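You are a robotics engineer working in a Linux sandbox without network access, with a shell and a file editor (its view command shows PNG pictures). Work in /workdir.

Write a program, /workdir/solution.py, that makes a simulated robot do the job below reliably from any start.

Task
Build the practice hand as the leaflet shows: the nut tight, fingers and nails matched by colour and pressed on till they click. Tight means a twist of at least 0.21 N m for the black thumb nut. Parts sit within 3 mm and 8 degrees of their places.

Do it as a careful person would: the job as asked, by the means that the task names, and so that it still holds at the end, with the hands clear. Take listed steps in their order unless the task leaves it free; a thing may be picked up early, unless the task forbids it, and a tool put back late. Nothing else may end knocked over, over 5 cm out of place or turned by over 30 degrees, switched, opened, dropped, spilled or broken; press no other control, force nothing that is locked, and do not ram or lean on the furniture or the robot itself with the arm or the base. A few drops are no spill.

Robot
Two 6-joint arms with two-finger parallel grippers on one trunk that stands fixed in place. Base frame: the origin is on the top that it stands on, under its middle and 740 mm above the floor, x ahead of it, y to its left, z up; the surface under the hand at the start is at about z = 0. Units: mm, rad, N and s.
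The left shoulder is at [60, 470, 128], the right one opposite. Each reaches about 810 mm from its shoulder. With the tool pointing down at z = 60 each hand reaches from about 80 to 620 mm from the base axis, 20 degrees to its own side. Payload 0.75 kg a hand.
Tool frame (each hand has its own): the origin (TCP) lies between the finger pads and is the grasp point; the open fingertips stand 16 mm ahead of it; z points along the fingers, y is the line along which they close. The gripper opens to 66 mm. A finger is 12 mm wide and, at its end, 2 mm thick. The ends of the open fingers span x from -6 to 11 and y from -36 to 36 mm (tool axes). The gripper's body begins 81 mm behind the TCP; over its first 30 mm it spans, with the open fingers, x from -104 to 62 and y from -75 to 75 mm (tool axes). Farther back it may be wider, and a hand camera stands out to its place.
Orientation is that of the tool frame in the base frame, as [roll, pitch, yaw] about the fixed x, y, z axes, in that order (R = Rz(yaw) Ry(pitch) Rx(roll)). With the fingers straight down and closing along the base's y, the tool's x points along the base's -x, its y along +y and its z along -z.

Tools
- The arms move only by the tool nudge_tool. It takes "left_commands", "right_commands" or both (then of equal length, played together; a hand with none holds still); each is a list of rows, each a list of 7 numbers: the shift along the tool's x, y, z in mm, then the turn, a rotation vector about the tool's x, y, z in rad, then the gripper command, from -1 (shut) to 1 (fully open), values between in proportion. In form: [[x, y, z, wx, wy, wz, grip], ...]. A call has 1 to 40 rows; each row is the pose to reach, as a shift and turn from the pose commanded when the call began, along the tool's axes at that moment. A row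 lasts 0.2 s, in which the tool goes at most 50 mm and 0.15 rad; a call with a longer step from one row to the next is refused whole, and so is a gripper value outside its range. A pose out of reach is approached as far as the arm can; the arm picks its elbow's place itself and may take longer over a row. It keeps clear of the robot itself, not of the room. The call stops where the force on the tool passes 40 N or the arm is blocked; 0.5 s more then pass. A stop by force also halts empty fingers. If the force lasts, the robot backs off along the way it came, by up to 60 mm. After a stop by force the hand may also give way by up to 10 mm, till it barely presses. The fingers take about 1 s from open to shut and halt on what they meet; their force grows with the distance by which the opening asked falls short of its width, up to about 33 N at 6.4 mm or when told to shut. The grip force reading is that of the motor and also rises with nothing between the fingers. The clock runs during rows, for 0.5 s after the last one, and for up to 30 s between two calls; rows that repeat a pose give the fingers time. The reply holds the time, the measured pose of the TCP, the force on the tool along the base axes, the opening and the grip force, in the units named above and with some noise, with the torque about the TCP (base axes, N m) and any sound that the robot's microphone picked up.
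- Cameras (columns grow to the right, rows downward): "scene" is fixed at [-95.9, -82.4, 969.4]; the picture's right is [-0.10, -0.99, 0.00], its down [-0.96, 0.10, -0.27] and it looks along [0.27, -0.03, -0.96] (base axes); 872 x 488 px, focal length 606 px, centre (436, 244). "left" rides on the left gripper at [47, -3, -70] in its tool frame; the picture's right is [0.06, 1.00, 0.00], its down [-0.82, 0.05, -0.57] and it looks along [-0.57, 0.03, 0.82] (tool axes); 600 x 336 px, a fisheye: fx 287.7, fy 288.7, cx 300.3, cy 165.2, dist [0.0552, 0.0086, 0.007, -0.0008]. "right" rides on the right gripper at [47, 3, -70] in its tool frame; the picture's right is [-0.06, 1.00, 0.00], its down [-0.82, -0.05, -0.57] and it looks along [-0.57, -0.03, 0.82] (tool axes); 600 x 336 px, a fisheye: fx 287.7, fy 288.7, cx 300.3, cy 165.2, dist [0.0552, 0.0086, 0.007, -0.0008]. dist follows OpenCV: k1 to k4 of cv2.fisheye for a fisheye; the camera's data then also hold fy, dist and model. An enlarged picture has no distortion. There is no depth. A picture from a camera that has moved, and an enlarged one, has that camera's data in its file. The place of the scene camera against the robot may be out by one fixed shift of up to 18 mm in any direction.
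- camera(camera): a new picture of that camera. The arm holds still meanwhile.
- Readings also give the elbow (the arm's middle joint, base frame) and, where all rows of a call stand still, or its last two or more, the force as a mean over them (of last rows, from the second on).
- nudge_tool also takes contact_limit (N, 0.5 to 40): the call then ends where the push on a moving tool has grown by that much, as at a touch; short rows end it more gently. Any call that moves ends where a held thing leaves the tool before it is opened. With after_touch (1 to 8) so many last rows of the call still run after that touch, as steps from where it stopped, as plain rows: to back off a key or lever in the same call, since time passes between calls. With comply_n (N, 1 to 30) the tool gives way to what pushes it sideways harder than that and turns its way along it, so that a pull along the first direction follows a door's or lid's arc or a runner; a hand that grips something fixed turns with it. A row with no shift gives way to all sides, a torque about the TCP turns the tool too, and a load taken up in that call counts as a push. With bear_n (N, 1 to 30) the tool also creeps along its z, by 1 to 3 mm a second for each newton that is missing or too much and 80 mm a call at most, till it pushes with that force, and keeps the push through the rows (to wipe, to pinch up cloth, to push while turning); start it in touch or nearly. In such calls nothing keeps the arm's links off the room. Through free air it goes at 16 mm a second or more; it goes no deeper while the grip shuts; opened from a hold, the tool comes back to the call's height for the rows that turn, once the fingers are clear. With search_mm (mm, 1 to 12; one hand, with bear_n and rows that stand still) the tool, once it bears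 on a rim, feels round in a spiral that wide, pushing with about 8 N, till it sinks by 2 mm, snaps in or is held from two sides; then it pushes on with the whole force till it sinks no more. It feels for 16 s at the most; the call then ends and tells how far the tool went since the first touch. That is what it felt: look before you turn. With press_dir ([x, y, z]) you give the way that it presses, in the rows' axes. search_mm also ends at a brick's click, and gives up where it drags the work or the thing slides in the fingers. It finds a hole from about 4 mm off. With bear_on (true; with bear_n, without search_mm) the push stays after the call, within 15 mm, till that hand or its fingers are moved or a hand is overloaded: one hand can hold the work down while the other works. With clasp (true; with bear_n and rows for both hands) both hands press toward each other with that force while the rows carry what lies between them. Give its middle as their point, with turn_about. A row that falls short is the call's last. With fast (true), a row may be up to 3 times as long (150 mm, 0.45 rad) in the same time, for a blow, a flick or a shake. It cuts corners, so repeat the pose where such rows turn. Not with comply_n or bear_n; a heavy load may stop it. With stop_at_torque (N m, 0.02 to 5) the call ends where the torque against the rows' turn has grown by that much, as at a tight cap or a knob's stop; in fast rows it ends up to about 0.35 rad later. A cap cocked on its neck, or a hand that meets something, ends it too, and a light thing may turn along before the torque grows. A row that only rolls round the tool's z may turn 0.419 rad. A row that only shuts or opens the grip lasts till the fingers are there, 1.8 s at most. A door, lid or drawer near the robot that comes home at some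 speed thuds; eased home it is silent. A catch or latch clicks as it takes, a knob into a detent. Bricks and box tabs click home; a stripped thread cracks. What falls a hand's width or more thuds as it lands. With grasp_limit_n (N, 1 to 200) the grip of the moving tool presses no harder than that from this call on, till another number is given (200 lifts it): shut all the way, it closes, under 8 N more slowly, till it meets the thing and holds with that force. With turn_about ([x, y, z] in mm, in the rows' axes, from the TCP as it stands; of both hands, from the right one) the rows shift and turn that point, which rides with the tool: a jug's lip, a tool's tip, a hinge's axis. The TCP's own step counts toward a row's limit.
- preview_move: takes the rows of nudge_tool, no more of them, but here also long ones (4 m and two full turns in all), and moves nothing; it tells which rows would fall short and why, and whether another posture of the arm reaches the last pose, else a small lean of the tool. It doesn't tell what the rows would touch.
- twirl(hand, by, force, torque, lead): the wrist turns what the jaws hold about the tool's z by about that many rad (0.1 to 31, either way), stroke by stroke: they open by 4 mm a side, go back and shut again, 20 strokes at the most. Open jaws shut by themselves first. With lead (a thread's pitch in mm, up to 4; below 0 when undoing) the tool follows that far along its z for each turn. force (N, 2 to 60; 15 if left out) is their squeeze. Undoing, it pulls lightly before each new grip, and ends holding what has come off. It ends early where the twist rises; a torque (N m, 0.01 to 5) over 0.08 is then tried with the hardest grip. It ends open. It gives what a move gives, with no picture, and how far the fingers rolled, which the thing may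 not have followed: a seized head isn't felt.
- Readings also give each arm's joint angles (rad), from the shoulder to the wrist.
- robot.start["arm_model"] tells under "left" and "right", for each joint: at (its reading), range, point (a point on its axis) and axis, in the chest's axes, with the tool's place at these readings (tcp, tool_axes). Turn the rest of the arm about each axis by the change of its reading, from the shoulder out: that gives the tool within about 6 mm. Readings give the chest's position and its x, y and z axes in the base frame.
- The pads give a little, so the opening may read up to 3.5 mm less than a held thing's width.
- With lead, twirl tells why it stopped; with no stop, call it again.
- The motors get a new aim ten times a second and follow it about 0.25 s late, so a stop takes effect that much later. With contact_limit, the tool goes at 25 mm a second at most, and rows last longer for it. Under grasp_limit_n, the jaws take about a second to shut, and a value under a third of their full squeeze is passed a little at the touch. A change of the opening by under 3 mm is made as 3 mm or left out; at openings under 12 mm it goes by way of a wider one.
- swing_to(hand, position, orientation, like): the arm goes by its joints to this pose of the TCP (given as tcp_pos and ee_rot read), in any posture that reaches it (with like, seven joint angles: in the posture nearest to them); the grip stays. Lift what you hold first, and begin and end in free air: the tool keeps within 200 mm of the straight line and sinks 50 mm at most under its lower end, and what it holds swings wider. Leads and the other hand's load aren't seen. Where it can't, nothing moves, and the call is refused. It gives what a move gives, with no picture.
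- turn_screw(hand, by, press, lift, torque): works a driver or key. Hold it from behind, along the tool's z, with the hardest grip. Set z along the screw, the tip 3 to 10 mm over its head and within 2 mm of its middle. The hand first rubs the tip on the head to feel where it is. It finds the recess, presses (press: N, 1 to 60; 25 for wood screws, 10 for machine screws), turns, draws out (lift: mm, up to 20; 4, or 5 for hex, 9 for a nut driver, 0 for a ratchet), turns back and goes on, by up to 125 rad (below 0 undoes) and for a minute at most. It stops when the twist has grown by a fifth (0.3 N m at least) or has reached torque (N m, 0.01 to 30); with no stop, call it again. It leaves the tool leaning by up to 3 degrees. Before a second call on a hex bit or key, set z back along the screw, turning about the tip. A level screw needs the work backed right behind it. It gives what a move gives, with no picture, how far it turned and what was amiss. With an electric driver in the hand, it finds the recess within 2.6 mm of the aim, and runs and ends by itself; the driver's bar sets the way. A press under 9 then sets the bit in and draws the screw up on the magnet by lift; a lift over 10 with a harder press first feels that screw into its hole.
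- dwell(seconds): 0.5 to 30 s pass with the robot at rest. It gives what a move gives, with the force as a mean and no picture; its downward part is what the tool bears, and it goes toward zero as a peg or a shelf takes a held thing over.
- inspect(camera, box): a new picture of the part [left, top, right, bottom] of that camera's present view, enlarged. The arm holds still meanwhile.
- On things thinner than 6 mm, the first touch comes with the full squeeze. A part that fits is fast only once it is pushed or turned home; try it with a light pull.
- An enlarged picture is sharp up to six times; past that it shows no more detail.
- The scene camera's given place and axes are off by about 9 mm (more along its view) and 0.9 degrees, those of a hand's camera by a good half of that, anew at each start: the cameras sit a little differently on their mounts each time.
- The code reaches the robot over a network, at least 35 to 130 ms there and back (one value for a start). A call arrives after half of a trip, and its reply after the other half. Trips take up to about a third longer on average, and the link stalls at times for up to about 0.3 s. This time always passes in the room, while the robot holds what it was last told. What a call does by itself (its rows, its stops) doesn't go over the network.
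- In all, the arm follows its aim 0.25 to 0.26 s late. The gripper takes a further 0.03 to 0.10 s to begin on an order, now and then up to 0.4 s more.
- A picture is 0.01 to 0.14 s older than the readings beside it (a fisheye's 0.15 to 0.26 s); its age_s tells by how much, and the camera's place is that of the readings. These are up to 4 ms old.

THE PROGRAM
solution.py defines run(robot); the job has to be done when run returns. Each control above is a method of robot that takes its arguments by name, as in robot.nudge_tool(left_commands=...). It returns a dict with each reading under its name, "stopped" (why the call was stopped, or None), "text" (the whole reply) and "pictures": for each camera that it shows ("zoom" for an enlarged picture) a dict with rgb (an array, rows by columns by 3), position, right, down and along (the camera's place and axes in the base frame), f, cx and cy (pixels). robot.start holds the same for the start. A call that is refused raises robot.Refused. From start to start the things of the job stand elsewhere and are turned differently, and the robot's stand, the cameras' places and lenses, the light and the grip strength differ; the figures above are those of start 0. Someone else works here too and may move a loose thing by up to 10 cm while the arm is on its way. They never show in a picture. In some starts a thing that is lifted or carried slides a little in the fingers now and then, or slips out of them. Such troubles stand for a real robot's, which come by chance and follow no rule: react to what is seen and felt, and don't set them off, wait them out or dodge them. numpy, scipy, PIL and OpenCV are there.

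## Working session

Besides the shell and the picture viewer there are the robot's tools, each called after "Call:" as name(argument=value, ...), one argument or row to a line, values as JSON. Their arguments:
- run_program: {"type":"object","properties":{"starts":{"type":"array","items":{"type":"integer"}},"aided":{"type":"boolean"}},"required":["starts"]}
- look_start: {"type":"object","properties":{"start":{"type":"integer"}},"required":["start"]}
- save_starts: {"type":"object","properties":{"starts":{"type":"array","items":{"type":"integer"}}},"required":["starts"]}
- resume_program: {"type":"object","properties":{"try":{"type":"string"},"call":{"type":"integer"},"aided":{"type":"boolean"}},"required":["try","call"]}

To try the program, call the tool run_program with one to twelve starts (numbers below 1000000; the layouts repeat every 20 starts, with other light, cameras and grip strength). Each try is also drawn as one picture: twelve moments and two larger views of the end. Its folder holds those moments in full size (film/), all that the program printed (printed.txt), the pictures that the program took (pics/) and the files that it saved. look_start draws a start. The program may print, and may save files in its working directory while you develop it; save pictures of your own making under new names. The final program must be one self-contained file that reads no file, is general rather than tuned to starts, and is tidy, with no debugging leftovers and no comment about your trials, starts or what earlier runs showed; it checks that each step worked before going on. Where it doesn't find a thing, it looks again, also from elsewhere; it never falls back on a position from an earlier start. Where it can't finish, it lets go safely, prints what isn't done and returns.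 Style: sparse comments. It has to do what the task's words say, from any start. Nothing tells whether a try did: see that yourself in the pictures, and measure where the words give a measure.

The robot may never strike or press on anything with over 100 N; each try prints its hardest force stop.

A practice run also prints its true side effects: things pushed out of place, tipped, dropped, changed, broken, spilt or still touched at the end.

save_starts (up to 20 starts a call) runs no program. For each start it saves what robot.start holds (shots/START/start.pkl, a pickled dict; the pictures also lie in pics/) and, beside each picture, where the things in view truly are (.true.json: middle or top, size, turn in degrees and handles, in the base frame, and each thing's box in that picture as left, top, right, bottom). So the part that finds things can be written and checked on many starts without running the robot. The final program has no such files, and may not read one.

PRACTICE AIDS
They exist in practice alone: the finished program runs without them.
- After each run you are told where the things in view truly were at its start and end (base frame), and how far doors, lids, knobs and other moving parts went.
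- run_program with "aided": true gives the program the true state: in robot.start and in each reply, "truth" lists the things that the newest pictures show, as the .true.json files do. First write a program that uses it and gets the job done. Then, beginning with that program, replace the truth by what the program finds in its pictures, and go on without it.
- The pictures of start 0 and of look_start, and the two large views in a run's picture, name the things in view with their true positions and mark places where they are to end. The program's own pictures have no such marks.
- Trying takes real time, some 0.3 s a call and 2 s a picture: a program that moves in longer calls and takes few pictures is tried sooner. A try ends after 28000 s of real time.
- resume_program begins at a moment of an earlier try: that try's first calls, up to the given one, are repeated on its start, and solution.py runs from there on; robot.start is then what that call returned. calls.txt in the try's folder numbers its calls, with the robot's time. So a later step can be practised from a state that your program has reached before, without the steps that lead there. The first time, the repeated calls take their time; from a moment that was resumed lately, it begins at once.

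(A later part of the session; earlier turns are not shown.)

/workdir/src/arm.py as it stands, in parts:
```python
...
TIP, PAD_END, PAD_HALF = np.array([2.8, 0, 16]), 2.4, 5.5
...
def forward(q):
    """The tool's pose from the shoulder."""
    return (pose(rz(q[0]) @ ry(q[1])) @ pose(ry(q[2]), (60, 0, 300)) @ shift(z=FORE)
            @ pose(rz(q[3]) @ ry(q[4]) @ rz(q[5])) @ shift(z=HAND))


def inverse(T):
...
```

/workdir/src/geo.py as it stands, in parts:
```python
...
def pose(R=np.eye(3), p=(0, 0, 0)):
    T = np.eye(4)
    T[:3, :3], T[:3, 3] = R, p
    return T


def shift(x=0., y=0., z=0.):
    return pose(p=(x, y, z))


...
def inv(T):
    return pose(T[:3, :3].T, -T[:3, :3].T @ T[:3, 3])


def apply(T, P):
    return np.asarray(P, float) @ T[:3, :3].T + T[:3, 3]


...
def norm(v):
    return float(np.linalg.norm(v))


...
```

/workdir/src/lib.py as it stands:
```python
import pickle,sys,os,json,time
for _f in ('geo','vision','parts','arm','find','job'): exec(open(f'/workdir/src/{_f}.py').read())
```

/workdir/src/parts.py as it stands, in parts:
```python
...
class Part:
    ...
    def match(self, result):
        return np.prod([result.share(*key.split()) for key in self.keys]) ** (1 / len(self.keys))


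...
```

```bash
cd /workdir/runs; cat ../dev/calls.py; python3 - <<'E'
import pickle,numpy as np
for r,a,b in (('060_start40',151,232),('060_start43',122,170),('060_start42',120,160)):
    L=pickle.load(open(r+'/log.pkl','rb'))
    print(r)
    for i in range(a,b):
        n,k,o=L[i]
        if n=='nudge_tool' and 'left_commands' in k:
            g=k['left_commands'][-1][-1]
            print(i,len(k['left_commands']),round((g+1)*33,1),k.get('grasp_limit_n'),o['left_width'],o['left_grasp_force'],np.round(o['left_tcp_pos'],1))
E
```

```text
import sys
exec(open('/workdir/dev/off.py').read())
run,st,side,a,b=sys.argv[1:6]
L=pickle.load(open(f'/workdir/runs/{run}/log.pkl','rb')); A=pickle.load(open(f'/workdir/runs/{run}/st_{st}.pkl','rb'))['arms'][side]
def q_of(r):
    read=pose(Rot.from_euler("xyz",r[side+"_ee_rot"]).as_matrix(),r[side+"_tcp_pos"])
    return inverse(inv(A['shoulder'])@shift(*A['bias'][:3])@read@shift(*A['bias'][3:]))
for i in range(int(a),int(b)):
    n,k,r=L[i]
    if n=='nudge_tool':
        q=q_of(r); print(i,'t',r['t'],'rows',len(k.get(side+'_commands',[])),'tip',apply(A['base']@forward(q+A['offset']),TIP),'q',q.round(3),'w',r[side+'_width'],r[side+'_grasp_force'],'F',r[side+'_force'],(r['stopped'] or '')[:50])
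        if len(sys.argv)>6 and side+'_commands' in k: print(np.array(k[side+'_commands'])[:,:3].T.round(1))
    else: print(i,n)
060_start40
154 3 36.0 15 36.4 0.0 [317.7 -34.1 107.3]
156 3 36.0 None 36.4 0.0 [316.5 -35.1 118.1]
157 17 36.0 None 36.4 0.0 [232.4  99.6  95.9]
160 12 36.0 None 36.4 0.1 [229.  102.1  50.3]
162 10 36.0 None 36.4 0.1 [228.4 106.1  34.1]
163 10 36.0 None 36.4 0.0 [228.6 106.3  32.6]
164 10 36.0 None 36.4 0.1 [227.7 106.   31. ]
165 4 36.0 None 36.4 0.0 [227.8 106.2  27.6]
166 3 36.0 None 36.4 0.1 [227.5 106.2  25.1]
167 2 36.0 None 36.4 0.0 [227.5 106.3  25. ]
168 3 0.0 None 19.7 16.3 [226.3 105.7  24.9]
169 6 0.0 None 19.7 15.9 [223.5 106.4  46.1]
171 3 0.0 None 19.7 16.1 [222.2 109.2  39.6]
172 10 0.0 None 19.7 16.0 [222.  106.3  31.3]
173 10 0.0 None 19.7 15.9 [222.3 107.1  30.5]
174 4 0.0 None 19.7 16.2 [222.5 107.1  26.2]
175 2 0.0 None 19.7 16.2 [222.2 107.5  25.4]
176 2 0.0 None 19.7 16.2 [222.2 107.5  25.4]
177 3 34.0 None 33.7 0.0 [222.2 107.5  25.4]
178 6 34.0 None 33.7 0.0 [218.2 106.3 104.3]
181 3 36.0 None 36.7 0.0 [218.2 106.2 104.5]
183 3 36.0 None 36.7 0.1 [228.6 108.2  83.9]
186 7 36.0 None 36.7 0.1 [225.  105.1  41. ]
188 10 36.0 None 36.7 0.1 [226.6 105.4  28.3]
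189 10 36.0 None 36.7 0.0 [227.8 105.1  29.9]
190 10 36.0 None 36.7 0.1 [226.6 103.7  29.5]
191 4 36.0 None 36.7 0.1 [226.8 103.7  27.6]
192 3 36.0 None 36.7 0.1 [226.5 103.8  26. ]
193 2 36.0 None 36.7 0.0 [226.4 104.   25.7]
194 2 36.0 None 36.7 0.0 [226.3 104.1  25.6]
195 3 0.0 None 19.7 12.6 [226.1 104.5  25.6]
196 6 0.0 None 19.7 12.4 [225.1 105.8  46.9]
198 3 0.0 None 19.7 12.4 [222.2 101.7  45.5]
199 10 0.0 None 19.7 12.4 [223.6 103.2  30.2]
200 4 0.0 None 19.7 12.3 [223.6 103.1  27.4]
201 2 0.0 None 19.7 12.3 [223.5 103.4  26.7]
202 2 0.0 None 19.7 12.0 [224.  103.8  25.7]
203 2 0.0 None 19.7 12.6 [224.1 103.8  25.7]
204 3 34.0 None 33.8 0.3 [224.  103.7  25.7]
205 6 34.0 None 33.8 0.0 [222.  103.2 104.1]
208 3 36.0 None 36.7 0.1 [222.1 103.  104.4]
210 4 36.0 None 36.7 0.0 [226.  104.2  84.6]
213 5 36.0 None 36.7 0.2 [225.8 103.6  42. ]
215 10 36.0 None 36.7 0.1 [227.6 101.9  30.3]
216 10 36.0 None 36.7 0.0 [226.8 101.9  29.7]
217 10 36.0 None 36.7 0.1 [227.  104.6  28.9]
218 10 36.0 None 36.7 0.1 [227.9 103.5  31.1]
219 4 36.0 None 36.7 0.0 [228.2 102.7  25.5]
220 2 36.0 None 36.7 0.1 [228.2 102.5  25.4]
221 3 0.0 None 19.9 12.7 [228.3 102.4  25.4]
222 6 0.0 None 19.9 13.1 [228.2 102.9  46.7]
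224 6 0.0 None 19.9 12.6 [225.8 102.7 117.1]
225 16 0.0 None 19.9 12.4 [309.9 -34.3  95. ]
229 10 0.0 None 19.6 15.7 [308.8 -31.9  83.5]
230 10 0.0 None 19.6 16.0 [311.5 -32.9  91.5]
060_start43
125 3 36.0 15 36.0 0.0 [313.9 -41.6 108.6]
127 3 36.0 None 36.0 0.1 [312.9 -41.1 117.4]
128 16 36.0 None 36.0 0.0 [229.1  92.   94.8]
131 12 36.0 None 36.0 0.0 [218.4  95.3  47.8]
133 10 36.0 None 36.0 0.0 [220.4  93.9  35.5]
134 10 36.0 None 36.0 0.1 [218.8  95.6  34.1]
135 5 36.0 None 36.0 0.1 [218.8  95.6  29.3]
136 3 36.0 None 36.0 0.0 [218.6  95.8  27. ]
137 2 36.0 None 36.0 0.1 [218.3  96.9  26.6]
138 3 0.0 None 19.8 16.9 [218.   96.7  26.8]
139 6 0.0 None 19.8 16.3 [218.3  95.6  50.8]
141 3 0.0 None 19.8 16.5 [214.4  95.5  46.1]
142 10 0.0 None 19.8 15.9 [214.4  94.7  32.2]
143 10 0.0 None 19.8 16.1 [214.9  94.8  32.4]
144 10 0.0 None 19.8 16.6 [214.1  96.1  31.9]
145 4 0.0 None 19.8 16.1 [213.9  95.9  27.5]
146 2 0.0 None 19.8 15.6 [214.   95.9  26.7]
147 2 0.0 None 19.8 15.7 [214.9  95.9  26.9]
148 3 34.0 None 33.7 0.1 [214.1  96.3  26.8]
149 6 34.0 None 33.7 0.2 [213.6  96.3 107.5]
152 3 36.0 None 36.6 0.0 [213.7  96.1 108.2]
154 4 36.0 None 36.6 0.1 [218.8  95.2  87.8]
157 6 36.0 None 36.6 0.1 [219.7  91.9  43.4]
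159 10 36.0 None 36.6 0.1 [218.6  94.2  31.2]
160 10 36.0 None 36.6 0.0 [220.1  94.2  31.1]
161 4 36.0 None 36.6 0.0 [219.4  93.9  28.2]
162 2 36.0 None 36.6 0.0 [219.6  93.8  27.5]
163 2 36.0 None 36.6 0.1 [219.5  93.9  26.3]
164 2 36.0 None 36.6 0.0 [219.2  94.1  26.4]
165 3 0.0 None 19.8 13.0 [219.2  93.5  26.5]
166 6 0.0 None 19.8 12.4 [218.9  93.1  50.2]
168 6 0.0 None 19.8 12.9 [218.3  92.8 119.3]
169 17 0.0 None 19.8 13.0 [301.1 -40.9  98.9]
060_start42
120 6 0.0 None 49.8 32.4 [321.  -32.   89.4]
121 6 0.0 None 49.8 33.0 [321.1 -32.4  83.8]
122 5 0.0 None 49.8 32.5 [320.8 -32.3  80.6]
123 4 0.0 None 49.8 32.6 [320.8 -32.1  77.9]
124 4 0.0 None 49.8 33.3 [320.8 -32.4  74.4]
125 4 0.0 None 49.8 32.5 [320.9 -32.4  71.2]
126 4 0.0 None 49.8 32.4 [320.6 -31.5  66.3]
127 4 0.0 None 49.8 33.1 [321.  -32.3  62.7]
128 4 0.0 None 49.8 32.6 [320.7 -31.6  58.7]
129 4 0.0 None 49.8 33.0 [321.  -32.2  55.3]
130 4 0.0 None 49.8 32.7 [321.  -32.2  53.4]
131 2 0.0 None 49.8 33.2 [321.1 -31.4  53.3]
132 3 62.0 None 61.6 0.0 [321.1 -31.4  53.3]
133 5 62.0 None 61.6 0.1 [319.6 -30.8 100.6]
139 3 36.0 15 37.6 0.0 [319.1 -31.6 104.2]
141 3 36.0 None 37.6 0.0 [318.2 -29.1 111. ]
142 16 36.0 None 37.6 0.0 [228.   94.1  96.4]
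145 13 36.0 None 37.6 0.0 [220.5  97.2  48.3]
147 10 36.0 None 37.6 0.0 [220.7  99.3  35.6]
148 10 36.0 None 37.6 0.0 [221.2  98.3  33.3]
149 10 36.0 None 37.6 0.0 [221.3  99.3  31.9]
150 4 36.0 None 37.6 0.1 [221.4  99.1  27.7]
151 2 36.0 None 37.6 0.1 [221.6  99.1  26.7]
152 2 36.0 None 37.6 0.0 [221.5  99.1  25.5]
153 2 36.0 None 37.6 0.1 [221.7  99.2  25.4]
154 3 0.0 None 21.3 16.0 [221.9  99.2  25.5]
155 6 0.0 None 21.3 16.3 [222.2 102.6  44.5]
157 6 0.0 None 21.3 16.2 [222.1 103.7 116.6]
158 18 0.0 None 21.3 16.0 [311.1 -32.1  93.3]
```

```bash
cd /workdir/runs; cat > ../dev/wz.py <<'E'
import sys,glob,os,re
exec(open('/workdir/dev/off.py').read())
for run in sorted(glob.glob('/workdir/runs/05[78]_*')+glob.glob('/workdir/runs/060_*'))+sys.argv[1:]:
  for tag,nxt in (('washer','thumb_nut'),('thumb_nut','screw')):
    try:
        S=pickle.load(open(f'{run}/st_{tag}.pkl','rb'))
    except Exception: continue
    try: E=pickle.load(open(f'{run}/st_{nxt}.pkl','rb')); b=E['n']
    except Exception: E=S; b=S['n']+60
    L=pickle.load(open(f'{run}/log.pkl','rb'))
    stud=S['at']['plate'][:3,3]
    out=[]
    for i in range(S['n'],min(b,len(L))):
        n,k,r=L[i]
        if n!='nudge_tool' or isinstance(r,str): continue
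        for side in ('left','right'):
            if side+'_commands' in k:
                A=S['arms'][side]
                read=pose(Rot.from_euler("xyz",r[side+"_ee_rot"]).as_matrix(),r[side+"_tcp_pos"])
                q=inverse(inv(A['shoulder'])@shift(*A['bias'][:3])@read@shift(*A['bias'][3:]))
                tip=apply(A['base']@forward(q+A['offset']),TIP)
                if norm((tip-stud)[:2])<15 and k[side+'_commands'][-1][-1]<-.9:
                    m=len(k[side+'_commands'])
                    out.append(('S' if m==10 else 'T' if m>10 else '')+f'{tip[2]:.1f}')
    print(os.path.basename(run),tag[:3],' '.join(out[:22]))
E
python3 ../dev/wz.py | sort -k2,2 -s
```

```text
057_start20 thu T93.4 S87.2 S86.0 S86.8 S85.5 S88.2 S91.0 87.5 85.5 84.0 82.1 77.0 77.1
057_start22 thu T95.6 S87.4 S87.8 S87.8 S87.7 S87.2 S90.2 S92.6 S91.3 87.0 83.2 77.0 77.0
057_start24 thu T107.4 93.7 S85.2 S87.0 S85.6 S89.8 S87.7 S92.0 88.0 84.6 81.6 76.9 77.0
057_start25 thu T93.2 S89.8 S89.1 S87.5 S90.8 S87.3 S89.0 83.7 78.1 76.2 76.5
057_start30 thu T93.4 S86.6 S87.1 S89.5 S86.8 S89.6 S90.8 S88.4 S91.7 S90.5 84.3 78.3 76.3 76.3
057_start33 thu T94.6 S88.4 S89.2 S90.4 S90.4 83.0 77.5 77.6
057_start35 thu T94.9 S87.6 S86.6 S87.8 S89.4 S88.8 S90.2 83.1 76.5 76.7
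057_start36 thu T94.1 S87.2 S88.8 S87.9 S90.2 83.7 76.7 76.7
057_start37 thu T93.3 S87.5 S87.2 S88.2 S89.2 S87.7 S90.5 S90.1 84.6 79.5 76.8 77.1
057_start39 thu T94.4 S87.3 S88.1 S89.6 S88.5 S88.8 S91.2 S89.9 83.5 76.7 76.8
057_start56 thu T93.5 S86.5 S87.7 S87.6 S89.1 82.5 75.9 76.0
058_start21 thu T95.3 S84.5 S88.5 S88.8 S89.9 S90.1 84.6 78.3 76.6 76.8
058_start23 thu T94.9 S86.8 S87.0 S89.6 S85.3 S87.8 S92.3 S92.2 S88.7 S86.3 S88.6 86.0 81.2 75.9 76.1
058_start26 thu T93.8 S91.5 S91.5 S91.4 S90.4 S88.1 S89.8 83.3 76.4 76.4
058_start27 thu T92.5 S87.6 S86.0 S88.1 S90.7 84.6 78.2 76.0 76.1
058_start31 thu T87.3 S89.1 S87.2 S84.6 S85.6 S85.0 S91.1 S87.3 S87.3 S96.5 S97.1 S92.3 S91.4 88.3 84.4 81.6 76.6 77.6
058_start32 thu T92.4 S86.4 S87.4 S86.5 S85.8 S90.1 S86.8 S90.1 S91.0 S90.7 S90.6 S89.6 83.8 78.6 76.3 76.6
058_start34 thu T92.6 S86.3 S86.0 S87.4 S84.9 S91.2 S91.2 86.0 80.8 76.0 76.3
058_start38 thu T97.0 S88.9 S90.3 S90.1 82.3 76.5 76.7
058_start49 thu T93.4 S82.1 S85.7 S88.9 S90.6 88.4 86.1 85.8 91.7 S91.2 S89.8 85.3 81.7 76.0 76.2
058_start59 thu T91.8 S88.2 S87.8 S89.1 S88.5 S91.5 S91.4 85.3 79.2 76.9 77.0
058_start69 thu T92.5 S86.3 S86.7 S84.6 S88.2 S89.2 85.4 80.4 75.4 75.6
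060_start40 thu T92.8 S86.8 S87.4 S85.9 S86.7 S89.8 S88.9 S89.2 83.5 77.5 75.9 76.0
060_start42 thu T95.7 S88.4 S87.0 S87.1 S87.4 S88.4 S89.9 85.6 82.1 76.4 76.5
060_start43 thu T94.8 S88.9 S89.4 S89.5 S87.4 80.2 76.0 76.2
060_start44 thu T93.7 S87.5 S88.2 S87.2 S88.9 S89.6 S90.8 S92.0 86.8 82.5 76.7 76.7
060_start45 thu T93.4 S87.1 S90.0 S88.9 S90.4 S90.2 83.5 76.8 76.8
060_start46 thu T93.7 S87.3 S89.1 S87.9 S88.2 S87.7 82.3 76.8 76.8
060_start47 thu T94.4 S88.9 T89.4 T89.3 T90.6 T91.0 T92.4 T88.6 T89.6 T92.6 T90.4 83.6 77.5 77.6
060_start48 thu T94.3 S87.0 S90.9 S90.5 S92.1 S88.4 S92.1 86.8 81.8 78.6 78.7
060_start50 thu T93.3 S87.8 S88.4 S89.9 S89.4 82.4 76.8 76.8
060_start51 thu T88.8 S84.9 S88.3 S83.8 S85.9 S85.8 S83.0 S91.5 S85.3 S87.2 S82.6 S88.1 83.2 78.1 76.0 74.8
060_start79 thu T94.1 S88.1 S87.9 S89.9 S91.3 S90.1 S90.4 S89.8 S91.2 S90.5 S91.3 S90.5 S91.9 S90.0 81.8 76.9 77.0
057_start20 was T90.6 S82.6 S83.2 S83.9 75.9 65.1 64.7 64.9
057_start22 was T90.3 S80.8 S80.0 S80.9 S81.6 S79.1 S83.5 S94.2 S89.9 S86.5 81.8 77.3 69.3 63.8 64.0
057_start24 was T89.5 S86.2 S80.0 S84.4 S83.3 S83.3 78.5 73.9 66.6 64.8 66.4
057_start25 was T86.2 S72.9 S82.5 S88.3 S84.0 S80.8 S83.9 S83.0 S82.6 S85.4 S84.0 79.1 75.3 69.9 63.5 68.3
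057_start30 was T86.6 S80.7 S82.5 S81.1 S82.2 S85.7 S83.9 S82.5 S82.9 S83.0 S85.0 S83.0 77.8 72.2 64.6 64.7 64.6
057_start33 was T90.0 S81.3 S83.2 S84.5 S84.0 S83.3 S82.1 S85.8 S83.2 S81.9 S83.4 77.9 73.4 68.9 65.0 65.1
057_start35 was T88.5 S82.2 S81.9 S81.8 S83.5 S83.1 S86.3 S88.4 S85.3 79.8 75.7 69.0 64.5 64.7
057_start36 was T87.2 S82.3 S82.6 75.3 64.8 64.6 65.0
057_start37 was T88.9 S80.8 S78.6 S80.1 S87.3 S86.5 S80.2 S87.0 S85.1 S86.3 S85.3 78.9 69.5 64.7 64.9
057_start39 was T88.3 S81.2 S79.7 S80.5 S82.3 S80.7 S82.4 S80.6 S82.8 S83.0 78.8 75.4 70.8 66.3 64.2 64.0 64.4
057_start56 was T84.3 S81.7 S78.7 S83.1 78.2 73.4 66.4 64.3 64.3 64.6
058_start21 was T89.9 S82.0 S79.5 S81.9 S83.4 S83.9 S81.7 S85.6 80.8 78.9 76.0 71.4 66.6 64.6 64.9
058_start23 was T89.5 S80.9 S83.2 S80.3 S83.8 S80.0 S86.1 S83.6 78.0 74.0 65.9 64.9 65.1
058_start26 was T87.1 S80.7 S75.5 S83.2 S78.1 S80.3 S85.6 S86.9 S83.1 S83.9 81.3 81.0 91.8 S79.3 S89.3 S88.7 S87.2 S82.1 S88.1 S85.3 S85.1 S81.2
058_start27 was T87.7 S78.0 S84.4 S82.8 75.5 64.8 64.4 64.6
058_start28 was T91.1 S82.8 S83.8 77.6
058_start31 was T91.1 S85.9 S84.1 S82.9 S82.8 S80.8 S83.1 S82.7 S82.7 76.6 70.4 63.4 63.2 63.4
058_start32 was T87.7 S86.9 S86.8 84.3 81.9 81.0 87.9 S92.1 S89.1 S90.7 S82.5 S84.4 79.0 71.9 70.1 67.5 65.1 64.9
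058_start34 was T89.3 S83.5 S81.1 S78.9 S84.0 78.5 74.8 69.3 63.9 64.5
058_start38 was T88.2 S81.5 S80.2 S79.2 S81.7 S79.0 S82.1 S83.7 79.6 75.2 70.2 64.9 64.7 64.9
058_start49 was T88.9 S82.7 S81.7 S83.7 S84.7 77.9 69.8 64.5 64.7
058_start59 was T87.8 S80.5 S82.2 S83.8 77.1 67.4 64.3 64.3 64.6
058_start69 was T87.1 S80.7 S80.2 S83.2 S81.6 S83.7 78.6 74.4 66.2 63.9 64.2
060_start40 was T88.0 S76.4 S84.5 102.9 T87.7 S80.7 S82.1 S80.1 S86.7 S84.9 S86.9 S82.8 S85.7 80.3 74.8 64.8 64.2 64.4
060_start41 was T88.5 S81.6 S81.2 S80.7 S82.3 S82.9 S78.9 S91.4 62.3 80.0
060_start42 was T85.7 S81.8 S80.1 S78.8 S82.6 76.4 69.6 64.8 64.7 64.8
060_start43 was T89.3 S80.7 S80.3 S80.0 S84.3 S83.3 S87.4 S82.5 S82.3 77.1 70.0 64.3 66.5
060_start44 was T88.6 S83.5 S84.6 S85.4 S81.7 S81.1 S81.2 S81.4 S85.8 81.0 76.4 71.5 68.4 65.4 64.5 64.7
060_start45 was T87.7 S82.2 S83.7 S82.2 72.6 64.2 64.0 64.0
060_start46 was T87.7 S80.9 S82.1 S81.7 S81.7 S83.2 S82.7 78.8 76.4 70.3 64.5 64.5
060_start47 was T88.3 S81.7 S76.9 64.2 93.7 133.8 T83.3 S82.8 S83.0 S83.0 S83.9 S86.3 T85.9 S87.5 79.1 69.6 63.1 62.9
060_start48 was T94.1 S87.0 S85.9 S85.0 S84.6 77.7 69.6 65.4 65.4 65.7
060_start50 was T87.7 S81.2 S80.7 S82.5 S83.5 76.7 66.6 63.5 63.6
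060_start51 was T88.7 S79.0 S84.4 S82.6 S76.7 S81.2 S83.1 S82.6 S82.4 75.8 70.4 64.6 63.5 63.8
060_start79 was T88.1 S81.6 S81.6 S82.9 S80.8 S85.1 S85.7 S83.7 77.3 68.9 64.2 64.3
```

```bash
cd /workdir/runs; for r in 060_start4[02345678] 060_start5? 060_start79 058_start2[1368] 058_start32; do echo "== $r"; awk '/^== washer/{f=1} /^== thumb_nut/{f=0} f' $r/notes.txt | grep -E "^  settle|^picked|lower|EXC|sink" | awk '/^picked/{g=1} g' | cut -c1-62 | tr '\n' '|' | sed 's/  */ /g; s/sink//g' | cut -c1-900; echo; done
```

```text
== 060_start40
picked washer left width 19.9 tip in part [ 0.56 -0.03 0.55] | settle True 2 [ 1.05 -0.64] [ 0.04 -0.07 0.25] [[-4, -37, -|EXC insert Trouble('the washer has shifted in the jaws') call | settle True 2 [0.02 0.96] [-0.27 -0.04 0.03] [[-4, -32, -6,|  [247.06 79.64 16.46] [-0.3 1.1 3.9] 19.6|  [247.28 79.08 16.06] [ 0.5 -1.6 4.5] 19.6| settle True 2 [0.76 0.17] [-0.03 0.15 -0.04] [[-5, -29, -9,|  [249.1 80.14 18.39] [ 1. -2.1 5.5] 36.6|  [249.08 79.92 17.17] [ 1.5 -1.2 5.5] 36.6|picked washer left width 19.7 tip in part [-1.41 -0.01 0.54] | settle True 4 [0.78 2.33] [0.01 0. 0.22] [[-3, -36, -6, -2| settle True 4 [0.2 1.36] [0.09 0.08 0.08] [[-4, -32, -12, -|  [327.3 -57.04 80.3 ] [ 0.48 -2.4 5.92] 19.7|  [326.82 -56.76 74.82] [ 1.56 -2.75 5.04] 19.7|  [326.37 -56.55 64.85] [ 0.79 -2.74 4.46] 19.7|  [327.37 -57.02 64.22] [-0.12 -7.36 17.57] 19.7| lower -0.6 [-0.12 -7.36 17.57]|

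== 060_start42
picked washer left width 21.3 tip in part [ 0.79 0. -0.18] | settle True 1 [ 0.02 -1.93] [0.21 0.27 0.1 ] [[-4, -33, -3, | settle True 3 [ 0.2 -1.32] [ 0.3 -0.24 0.13] [[-3, -37, -|  [344.19 -26.17 76.35] [ 2.52 -6.71 4.64] 21.3|  [343.96 -26.6 69.61] [ 1.54 -4.55 5.07] 21.3|  [344.28 -27.14 64.77] [ 1.31 -4.79 7.75] 21.3|  [344.34 -27.22 64.69] [ 0.9 -11.32 16.89] 21.3| lower 0.3 [ 0.9 -11.32 16.89]|

== 060_start43
picked washer left width 19.8 tip in part [-1.96 -0.04 0.13] | settle True 4 [ 0.56 -0.24] [ 0.09 0.13 -0.09] [[-2, -33, -| settle True 4 [ 0.29 -2.22] [0.05 0.03 0.07] [[-3, -34, -15,|  [318.22 -40.75 77.16] [ 1.74 -4.87 4.97] 19.8|  [318.31 -41.05 70.04] [ 1.58 -4.43 5.36] 19.8|  [318.28 -41.09 64.33] [ 1.29 -6.18 8.99] 19.8| lower -0.7 [ 1.29 -6.18 8.99]|

== 060_start44
picked washer left width 21.1 tip in part [0.08 0.05 0.39] til| settle True 1 [ 0.7 -1.27] [0.04 0.2 0.23] [[-1, -31, -13,| settle True 7 [0.75 1.12] [-0.09 -0.16 0.07] [[0, -35, -15,|  [322.81 -45.32 80.96] [ 2.45 -8.5 4.35] 21.1|  [323.03 -45.96 76.33] [ 2.02 -7.53 4.16] 21.1|  [323.15 -46.13 71.48] [ 1.11 -5.24 4.77] 21.1|  [323.42 -45.84 68.38] [ 0.76 -2.36 4.6 ] 21.1|  [323.34 -46.08 65.39] [ 0.63 -3.5 4.85] 21.1|  [323.46 -46. 64.47] [-0.3 -3.31 8.76] 21.1| lower -0.7 [-0.3 -3.31 8.76]|

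== 060_start45
picked washer left width 21.0 tip in part [ 0.49 0.03 -0.48] | settle True 1 [ 0.36 -0.99] [-0.25 0.33 0.29] [[-4, -33, -| settle True 2 [ 0.16 -1.05] [ 0.15 0.14 -0.02] [[-4, -35, -|  [354.2 -69.84 72.6 ] [ 2.09 -6.08 4. ] 21.0|  [355.08 -70.57 64.1 ] [ 1.06 -5.17 7.26] 21.0|  [355.4 -70.72 63.99] [ 0.06 -7.23 16.53] 21.0| lower 0.3 [ 0.06 -7.23 16.53]|

== 060_start46
picked washer left width 21.1 tip in part [ 0.34 0.04 -0. ] | settle True 2 [ 1.1 -2.19] [0.28 0.39 0.18] [[-2, -33, -9, | settle True 4 [ 0.37 -1.64] [ 0.26 -0.16 0. ] [[-2, -35, -|  [342.25 -21.21 78.78] [ 1.1 -3.37 5.55] 20.6|  [341.93 -21.44 76.39] [ 1.34 -4.36 5.99] 20.6|  [341.6 -21.4 70.27] [ 0.71 -3.71 5.81] 19.7|  [341.81 -21.46 64.47] [ 0.43 -3.96 7.67] 19.7| lower -0.3 [ 0.43 -3.96 7.67]|

== 060_start47
picked washer left width 20.9 tip in part [0.19 0.01 0.19] til|EXC insert Slip('the washer slipped out') call 161 tips [array| settle True 5 [ 0.65 -0.36] [0.36 0.17 0.01] [[-2, -46, -17,|  [313.51 -33.23 67.03] [ 14.9 -28.9 3.6] 34.2| settle True 3 [0.52 1.48] [ 0.02 -0.18 0.27] [[-1, -35, -15|  [156.44 171.9 18.54] [ 1.7 -1. 5.9] 19.7|  [156.24 172.43 17.46] [ 1.9 -2.1 6.2] 19.7|  [156.02 172.35 16.48] [ 1.6 -0.8 6.1] 19.7| settle True 2 [ 0.18 -1.22] [ 0.14 -0.09 -0. ] [[-1, -36, -|  [169.75 175.55 11. ] [ 0.3 -1. 4.9] 35.7|  [169.36 176.06 10.1 ] [ 0.6 -1.9 6.5] 35.7|picked washer left width 19.7 tip in part [-1.31 0.78 1.84] | settle True 5 [ 0.87 -0.66] [ 0.18 -0.07 0.08] [[-2, -51, -| settle True 2 [0.21 0.28] [-0. -0.04 -0.29] [[-2, -55, -8,|  [315.72 -39.07 79.16] [ 12.79 -26.25 2.54] 20.0|  [316.19 -39.95 69.65] [ 11.93 -25.08 1.93] 20.0|  [316.18 -39.92 63.14] [ 12.75 -26.54 4

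== 060_start48
picked washer right width 21.2 tip in part [-0.9 -0.01 -1.1 ]| settle True 2 [0.41 2.39] [ 0.32 0.12 -0.01] [[-3, -32, -13| settle True 2 [0.14 0.95] [0. 0.28 0.02] [[-3, -32, -12, -|  [317.13 -77.57 77.47] [0.41 2.55 5.67] 21.2|  [317.19 -77.85 69.37] [0.46 2.1 5.03] 21.2|  [317.95 -76.99 65.15] [-2.48 3.72 18.18] 21.2|  [318.13 -76.8 65.17] [-3.62 2.25 21.24] 21.2| lower 1.3 [-3.62 2.25 21.24]|

== 060_start50
picked washer left width 21.2 tip in part [-0.22 -0.03 0.47] | settle True 1 [ 0.67 -2.15] [ 0.15 0.32 -0.23] [[-2, -31, -| settle True 3 [0.35 0.19] [0.12 0.1 0.17] [[-2, -32, -7, -1|  [332.01 5.32 76.66] [ 1.21 -3.26 5.31] 21.2|  [331.89 5.27 66.64] [ 1.66 -3.42 4.6 ] 21.2|  [332.36 4.34 63.53] [ 0.1 -5.39 16.78] 21.2| lower -0.3 [ 0.1 -5.39 16.78]|

== 060_start51
picked washer left width 21.0 tip in part [ 2.68 -0.01 -0.01] | settle True 3 [ 0.99 -0.91] [ 0.12 -0.16 0. ] [[-4, -40, -| settle True 5 [ 0.62 -1.2 ] [ 0.23 0.17 -0.11] [[-6, -45, -|  [335.21 -88.06 75.85] [ 3.41 -10.42 3.56] 21.0|  [335.36 -88.6 70.36] [ 2.27 -7.16 3.81] 21.0|  [334.67 -88.15 64.65] [ 2.34 -7.06 3.79] 21.0|  [335.29 -88.77 63.49] [ 3.69 -12.91 10.56] 21.0| lower -0.7 [ 3.69 -12.91 10.56]|

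== 060_start79
picked washer left width 19.9 tip in part [-0.08 -0.02 0.5 ] | settle True 3 [ 0.73 -1.2 ] [0.18 0.19 0.08] [[-5, -34, -11,| settle True 4 [ 0.33 -0.76] [-0.18 0.14 -0.09] [[-5, -34, -|  [346.76 -48.61 77.33] [ 0.47 -1.53 4.69] 19.9|  [346.72 -48.33 68.93] [ 0.86 -1.85 4.82] 19.9|  [347.52 -48.78 64.19] [ 0.87 -5.06 10.98] 19.9| lower -0.7 [ 0.87 -5.06 10.98]|

== 058_start21
picked washer left width 21.0 tip in part [ 0.52 -0.06 0.63] | settle True 4 [ 0.36 -1.22] [0.19 0.23 0.1 ] [[-2, -36, -10,| settle True 3 [0.24 0.95] [-0.15 -0.07 0.13] [[-2, -36, -14|  [337.16 -58.48 80.78] [ 2.38 -6.01 4.36] 21.0|  [337.22 -59.1 78.89] [ 1.14 -3.17 5.09] 21.0|  [337.2 -58.75 76.01] [0.14 1.01 3.78] 21.0|  [336.83 -59.45 71.35] [ 1.33 -3.38 4.61] 21.0|  [336.79 -59.13 66.57] [ 1.22 -3.39 5.01] 21.0|  [337.16 -59.22 64.62] [ 1.09 -4.92 9.01] 21.0| lower -0.5 [ 1.09 -4.92 9.01]|

== 058_start23
picked washer left width 21.0 tip in part [-0.33 0.03 -0.84] | settle True 2 [ 0.87 -0.4 ] [-0.17 0.13 0.04] [[-2, -37, 1| settle True 5 [0.18 0. ] [ 0.12 -0.03 0.03] [[-3, -38, -4,|  [309.04 -37.03 77.98] [ 1.79 -5.16 5.39] 21.0|  [309.15 -36.91 73.97] [ 1.48 -4.19 5.47] 21.0|  [309.45 -38.09 65.9 ] [ 1.31 -3.86 5.28] 21.0|  [309.76 -38.27 64.84] [ 1.1 -10.89 16.7 ] 21.0| lower 0.8 [ 1.1 -10.89 16.7 ]|

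== 058_start26
picked washer left width 20.7 tip in part [-0.72 -0.08 0.2 ] | settle True 3 [ 0.39 -0.1 ] [0.22 0.04 0.12] [[-2, -37, -19,| settle True 6 [0.72 0.48] [ 0.04 0.15 -0.01] [[-2, -38, -18|  [325.75 -28.94 81.27] [0.04 0.6 4.14] 19.7|  [325.97 -28.97 80.99] [ 0.64 -6.33 9.59] 19.7| lower 17.1 [ 0.64 -6.33 9.59]| settle True 7 [0.42 0.67] [-0.15 -0.17 -0.05] [[-2, -32, -14| settle True 4 [ 0.52 -1.9 ] [0.24 0.16 0.11] [[-2, -36, -11,|  [325.74 -28.85 76.38] [ 1.3 -4.54 5.57] 19.7|  [325.63 -28.32 68.26] [ 1.49 -4.91 5.39] 19.7|  [326.04 -28.72 64.09] [ 1.03 -8.92 11.61] 19.7| lower -0.9 [ 1.03 -8.92 11.61]|

== 058_start28
picked washer left width 21.2 tip in part [-0.27 -0.01 0.87] | settle True 1 [ 0.83 -2.09] [ 0.14 0.11 -0.08] [[-3, -32, -| settle True 1 [ 0.29 -0.97] [ 0.16 -0.02 -0. ] [[-2, -33, -|EXC insert Slip('the washer slipped out') call 168 tips [array|EXC fetch Trouble('the washer could not be picked up') call 34|

== 058_start32
picked washer left width 21.3 tip in part [ 0.2 -0.07 0.99] | settle True 1 [0.29 2.17] [-0.02 0.19 -0.08] [[-3, -40, -18| settle True 1 [0.18 2.25] [-0.03 -0.18 -0.15] [[-3, -39, -17|  [327.45 -63.99 84.28] [ 7.12 -17.51 2.23] 21.3|  [327.3 -64.06 81.87] [ 6.26 -16.06 2.45] 21.3|  [327.46 -64.64 81. ] [ 5.98 -15.14 2.74] 21.3| lower 16.0 [ 5.98 -15.14 2.74]| settle True 4 [ 0.41 -2.2 ] [ 0.05 -0.11 -0.16] [[-3, -31, -| settle True 1 [ 0.28 -0.25] [-0.1 -0.17 0.01] [[-3, -28, -|  [328.07 -64.52 79.02] [ 4.94 -13.2 3.07] 21.3|  [327.36 -63.59 71.92] [ 5.29 -13.25 2.51] 21.3|  [327.89 -64.8 70.1 ] [ 2.29 -7.2 4.38] 21.3|  [328.04 -64.66 67.48] [ 2.84 -8.1 3.44] 21.3|  [327.89 -64.63 65.07] [ 2.73 -7.79 3.61] 21.3| lower -0.1 [ 2.73 -7.79 3.61]|
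```

```bash
cd /workdir/src; for v in v5 v6 v7 v8 v9; do echo "--- $v"; grep -n -A14 "def put_on" job_$v.py; done; cd ../runs; grep -h -B1 -A0 "^plug" 060_start4[2-8]/notes.txt | grep "^plug" | head -70 | cut -c1-70 | column -c 200
```

```text
--- v5
344:    def put_on(self, part):
345-        """Fits a part, taking it up anew where it slips or will not go on; tells whether it is fast."""
346-        for _ in range(6):
347-            arm = self.choose_arm(part)
348-            self.park(self.other(arm))
349-            arm.clicked, home = False, None
350-            try:
351-                home = self.home(part, self.pick(arm, part))
352-                if part.colour:
353-                    self.measure_parent(arm, part)
354-                self.insert(arm, part, home)
355-                arm.rest()
356-            except Slip as slip:
357-                print(f"Once more: {slip}.")
358-            except Trouble as trouble:
--- v6
389:    def put_on(self, part):
390-        """Fits a part, taking it up anew where it slips or will not go on; tells whether it is fast."""
391-        for _ in range(6):
392-            home = None
393-            try:
394-                home = self.home(part, self.fetch(part))
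395-                self.busy.clicked = False
396-                if part.colour:
397-                    self.measure_parent(self.busy, part)
398-                self.insert(self.busy, part, home)
399-                self.busy.rest()
400-            except Slip as slip:
401-                print(f"Once more: {slip}.")
402-            except Trouble as trouble:
403-                if part not in self.at:
--- v7
391:    def put_on(self, part):
392-        """Fits a part, taking it up anew where it slips or will not go on; tells whether it is fast."""
393-        for _ in range(6):
394-            home = None
395-            try:
396-                home = self.home(part, self.fetch(part))
397-                self.busy.clicked = False
398-                if part.colour:
399-                    self.measure_parent(self.busy, part)
400-                self.insert(self.busy, part, home)
401-                self.busy.rest()
402-            except Slip as slip:
403-                print(f"Once more: {slip}.")
404-            except Trouble as trouble:
405-                if part not in self.at:
--- v8
399:    def put_on(self, part):
400-        """Fits a part, taking it up anew where it slips or will not go on; tells whether it is fast."""
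401-        for _ in range(6):
402-            home = None
403-            try:
404-                home = self.home(part, self.fetch(part))
405-                self.busy.clicked = False
406-                if part.colour:
407-                    self.measure_parent(self.busy, part)
408-                self.insert(self.busy, part, home)
409-                self.busy.rest()
410-            except Slip as slip:
411-                print(f"Once more: {slip}.")
412-            except Trouble as trouble:
413-                if part not in self.at:
--- v9
413:    def put_on(self, part):
414-        """Fits a part, taking it up anew where it slips or will not go on; tells whether it is fast."""
415-        for _ in range(6):
416-            home = None
417-            try:
418-                home = self.home(part, self.fetch(part))
419-                self.busy.clicked = False
420-                if part.colour:
421-                    self.measure_parent(self.busy, part)
422-                self.insert(self.busy, part, home)
423-                self.busy.rest()
424-            except Slip as slip:
425-                print(f"Once more: {slip}.")
426-            except Trouble as trouble:
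427-                if part not in self.at:bash: column: command not found
```

```bash
cd /workdir/runs; awk '/^== green_nail/{f=1} /^== yellow_nail/{f=0} f' 060_start42/notes.txt | grep -v "sink\|push" | cut -c1-170; awk '/^== green_finger/{f=1} /^== yellow_finger/{f=0} f' 060_start42/notes.txt | grep -v "sink\|push" | cut -c1-170
```

```text
== green_nail call 695 cpu 59 wall 1855 [ 0.26  0.19  0.12  0.26 -0.07 -0.07] [ 0.12 -0.31 -0.39  0.19  0.09 -0.03]
  grip left -2.17 [-2.8  0.  17.7] 0 0
  grip right 0.79 [-2.07  0.   17.86] 12 0
  grip right 0.79 [-2.07  0.   17.86] 12 0
  ov132 search green nail floor 20 (array([ 384.62, -284.02,   24.86]), -86.1, 0.3, 0, 0.98, False)
  grip right 1.0 [-2.8  0.  17.7] 0 0
  ov133 green nail 0.98 d [-0.04 -0.11  0.2   0.01 -0.27  0.08] edge 88/90
  settle True 1 [0.61 0.55] [ 0.21 -0.05  0.14] [[-2, -44, -14, -4, -1, -2], [2, 0, -1, 1, 8, 6]]
  descend [1.26 0.33]
  ov134 green nail 0.93 d [-0.42  0.01  0.66  0.36 -0.91 -0.1 ] edge 68/73
picked green nail right width 14.1 tip in part [-0.07 -0.01  1.78] tilt 1.1 camera x 1.0
  settle True 1 [ 0.57 -1.04] [ 0.11 -0.02 -0.08] [[-2, -47, -11, -4, -3, -3], [2, -5, 3, 1, 7, 4]]
  ov135 green nail 0.96 d [-0.02 -0.03  0.18  0.34  0.34  0.  ] edge 70/73
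  ov136 asm 0.62 d [-0.67  0.33 -0.04 -0.05  0.08  0.49] hole 36/54 edge 147/272 tab 2/2 face 36/46 dot 29/32 slot 7/7
  ov137 green finger 0.75 d [0.32 0.07 0.06 0.01 0.13 0.3 ] dot 24/24 edge 56/83
  settle True 2 [0.48 0.12] [-0.1  -0.2  -0.04] [[-3, -47, -11, -3, -2, -3], [0, -5, 3, 3, 7, 4]]
  ov138 green nail 0.96 d [-0.01  0.01 -0.07  0.14  0.   -0.05] edge 69/72
  ov139 asm 0.63 d [-0.2  -0.29 -0.07  0.23 -0.1   0.06] hole 33/54 edge 145/256 face 27/46 dot 23/24 slot 26/26
  settle True 1 [ 0.19 -0.07] [ 0.03 -0.19  0.08] [[-3, -47, -12, -2, -2, -3], [0, -5, 2, 5, 8, 4]]
  touch [ 0.37 -0.59  5.42] 7.0
  settle True 2 [ 0.47 -0.9 ] [-0.21  0.15 -0.02] [[-3, -48, -10, -4, -4, -1], [0, -7, 5, 1, 6, 5]]
  touch [-0.46 -0.48  5.31] 7.3
  settle True 1 [0.3  0.54] [-0.05 -0.28 -0.15] [[-4, -48, -10, -3, -5, -4], [-1, -7, 6, 3, 6, 4]]
  touch [-0.06 -0.5   4.95] 7.3
  ov140 green nail 0.96 d [ 0.01 -0.01 -0.11  0.01 -0.22  0.  ] edge 70/73
  ov141 asm 0.64 d [ 0.28  0.31  0.31 -0.01  0.09 -0.12] hole 33/54 edge 150/260 face 32/46 dot 23/24 slot 19/19
plug True [-0.49 -0.    2.27 -0.36 -2.03 -0.34]
  ov142 asm 0.68 d [-0.07  0.28  0.42  0.05  0.07 -0.02] hole 41/54 edge 212/341 tab 10/11 face 24/46 dot 47/52 slot 26/26
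  ov143 green nail 0.95 d [-0.73  0.06  0.11 -0.25 -2.01 -0.36] edge 86/91
offset green nail [-0.63  0.08 -0.12 -0.25 -2.01 -0.36] clicked False
  ov144 asm 0.77 d [-0.39 -0.11 -0.52  0.05 -0.35  0.15] hole 28/28 edge 321/434 tab 17/26 dot 75/96 slot 51/52
  settle True 3 [0.43 0.01] [ 0.13 -0.05 -0.01] [[-3, -45, -13, -2, -1, -3], [0, -3, 0, 5, 8, 4]]
  # 755 nudge_tool heard: snap
pressed green nail True place [184.49  19.79  56.24]
  ov145 asm 0.74 d [ 0.03  0.03 -0.03  0.    0.06 -0.03] hole 28/28 edge 347/493 tab 14/18 face 6/12 dot 70/96 slot 56/56
  ov146 green nail 1.00 d [-0.35 -0.79 -2.06 -1.46  0.07 -0.34] edge 81/81
offset green nail [-0.35 -0.83 -2.05 -1.46  0.07 -0.34] clicked True
== green_finger call 382 cpu 30 wall 1116 [ 0.26  0.19  0.12  0.26 -0.07 -0.07] [ 0.1  -0.26 -0.64  0.26  0.11 -0.26]
  grip left -2.12 [14.8  0.  24.5] 0 0
  grip right 1.0 [14.8  0.  24.5] 0 0
  grip right 1.0 [14.8  0.  24.5] 0 0
  ov62 search green finger floor 6 (array([ 144.7 , -191.94,   17.97]), 15.8, 0.2, 0, 0.86, 'green')
  grip right 1.0 [14.8  0.  24.5] 0 0
  ov63 green finger 0.82 d [ 0.17  0.15 -0.26 -0.    0.07  0.02] dot 24/24 slot 26/26 edge 89/119
  settle True 3 [0.64 1.19] [ 0.08 -0.15 -0.13] [[-4, -26, -14, -4, 0, -1], [2, 2, -1, 3, 9, 6]]
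  descend [ 1.71 -0.06]
  ov64 green finger 0.78 d [-0.    0.08  0.02  0.3  -0.18  0.67] dot 24/24 slot 26/26 edge 66/98
picked green finger right width 16.3 tip in part [12.77 -0.08  8.51] tilt 0.4 camera x -1.0
  settle True 3 [0.51 0.82] [0.11 0.11 0.01] [[-3, -30, -15, -4, 0, 0], [3, -4, -4, 2, 9, 7]]
  ov65 green finger 0.76 d [-0.1  -0.    0.13 -0.05  0.01 -0.09] dot 24/24 slot 26/26 edge 63/99
  ov66 asm 0.88 d [-0.91 -0.01 -0.15 -0.3  -0.23  0.1 ] edge 90/114 tab 100/105 peg 97/111 dot 8/8 slot 26/26
  ov67 palm 0.84 d [ 0.29 -0.07  0.11  0.07 -0.13 -0.41] edge 16/41 tab 99/104 peg 101/111
  settle True 1 [0.53 1.05] [ 0.03  0.06 -0.23] [[-2, -29, -14, -5, -2, -1], [3, -4, -2, 2, 8, 6]]
  ov68 green finger 0.84 d [ 0.03  0.01 -0.05  0.05 -0.05 -0.02] dot 24/24 slot 26/26 edge 75/99
  ov69 asm 0.89 d [ 0.13 -0.15 -0.24 -0.08 -0.27  0.05] edge 108/138 tab 75/81 peg 78/81 dot 24/24 slot 26/26
  settle True 4 [ 0.59 -0.17] [-0.03 -0.11  0.23] [[-1, -31, -14, -3, -1, -1], [4, -7, -1, 3, 8, 6]]
  touch [ 0.18 -0.49  6.33] 5.2
  ov70 green finger 0.90 d [-0.06 -0.    0.07  0.3   0.04 -0.06] dot 23/24 slot 26/26 edge 85/99
  ov71 asm 0.89 d [-0.09  0.16 -0.24 -0.02 -0.2   0.02] edge 91/127 tab 79/80 peg 80/81 dot 24/24 slot 26/26
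plug True [-0.12  0.37  1.66  0.57  0.02  0.05]
  ov72 asm 0.89 d [ 0.05 -0.33  0.41  0.04  0.15 -0.04] edge 114/143 tab 80/83 peg 74/81 dot 24/24 slot 26/26
  ov73 green finger 0.93 d [-0.13 -0.1  -1.13  0.58  1.51  0.7 ] dot 23/24 slot 26/26 edge 102/112
offset green finger [-0.34 -0.37 -0.38  0.58  1.51  0.7 ] clicked False
  ov74 asm 0.76 d [0.26 0.45 0.26 0.14 0.89 0.01] hole 23/28 edge 75/123 peg 65/88 tab 76/78 face 2/7 slot 22/22
  settle True 2 [0.44 0.41] [-0.05  0.08  0.21] [[-2, -29, -15, -4, 0, -2], [3, -4, -3, 2, 9, 5]]
  # 443 nudge_tool heard: snap
pressed green finger True place [234.73   2.38  44.01]
  ov75 asm 0.80 d [ 0.15  0.03  0.46 -0.08  0.61  0.03] hole 28/28 edge 71/127 peg 79/87 tab 78/78 face 3/9 slot 23/23
  ov76 green finger 0.90 d [-0.33  0.2  -0.65  0.1   1.96 -0.49] dot 21/24 slot 26/26 edge 92/105
offset green finger [-0.6   0.46  0.33  0.1   1.96 -0.49] clicked True
```

```bash
cd /workdir/runs; cat > ../dev/corr.py <<'E'
import glob,re,numpy as np
ANG=dict(blue=122,green=156,yellow=172,orange=188,pink=204)
num=lambda s:np.array([float(x) for x in re.findall(r'-?\d+\.\d*',s)])
R={'finger':[],'nail':[]}
for f in sorted(glob.glob('05[78]_*/notes.txt')+glob.glob('060_*/notes.txt')):
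    cur=None
    for l in open(f):
        m=re.match(r'picked (\w+) (finger|nail)',l)
        if m: cur=dict(c=m[1],k=m[2],d=None,n=0); continue
        if not cur: continue
        if cur['d'] is None:
            m=re.match(r'\s+ov\d+ (palm|\w+ finger) ([\d.]+) d \[(.*?)\]',l)
            if m and ((m[1]=='palm')==(cur['k']=='finger')): cur['d']=num(m[3]); cur['s']=float(m[2])
        if l.startswith('plug'):
            cur['n']+=1
            if 'True' in l and cur['d'] is not None:
                a=np.radians(ANG[cur['c']]) if cur['k']=='finger' else 0
                d=np.array([[np.cos(a),np.sin(a)],[-np.sin(a),np.cos(a)]])@cur['d'][:2]
                R[cur['k']].append([*d,*num(l)[:2],cur['n']]); cur=None
for k,v in R.items():
    v=np.array(v); print(k,len(v),'mean',v.mean(0).round(2),'sd',v.std(0).round(2))
    for i in (0,1): print('  axis',i,'corr',np.corrcoef(v[:,i],v[:,2+i])[0,1].round(2),'slope',np.polyfit(v[:,i],v[:,2+i],1).round(2))
    print('  pecks',np.bincount(v[:,4].astype(int)))
    big=np.hypot(v[:,0],v[:,1])>.5
    print('  big',big.sum(),v[big,4].mean(),v[~big,4].mean())
E
python3 ../dev/corr.py
```

```text
finger 163 mean [-0.05 -0.03 -0.3   0.11  1.02] sd [0.1  0.09 0.37 0.25 0.31]
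  axis 0 corr 0.34 slope [ 1.27 -0.24]
  axis 1 corr 0.36 slope [1.02 0.14]
  pecks [  0 162   0   0   0   1]
  big 1 1.0 1.0246913580246915
nail 160 mean [ 0.23  0.02 -0.    0.06  1.01] sd [0.28 0.17 0.46 0.26 0.08]
  axis 0 corr 0.23 slope [ 0.38 -0.09]
  axis 1 corr 0.63 slope [0.98 0.04]
  pecks [  0 159   1]
  big 31 1.0 1.0077519379844961
```

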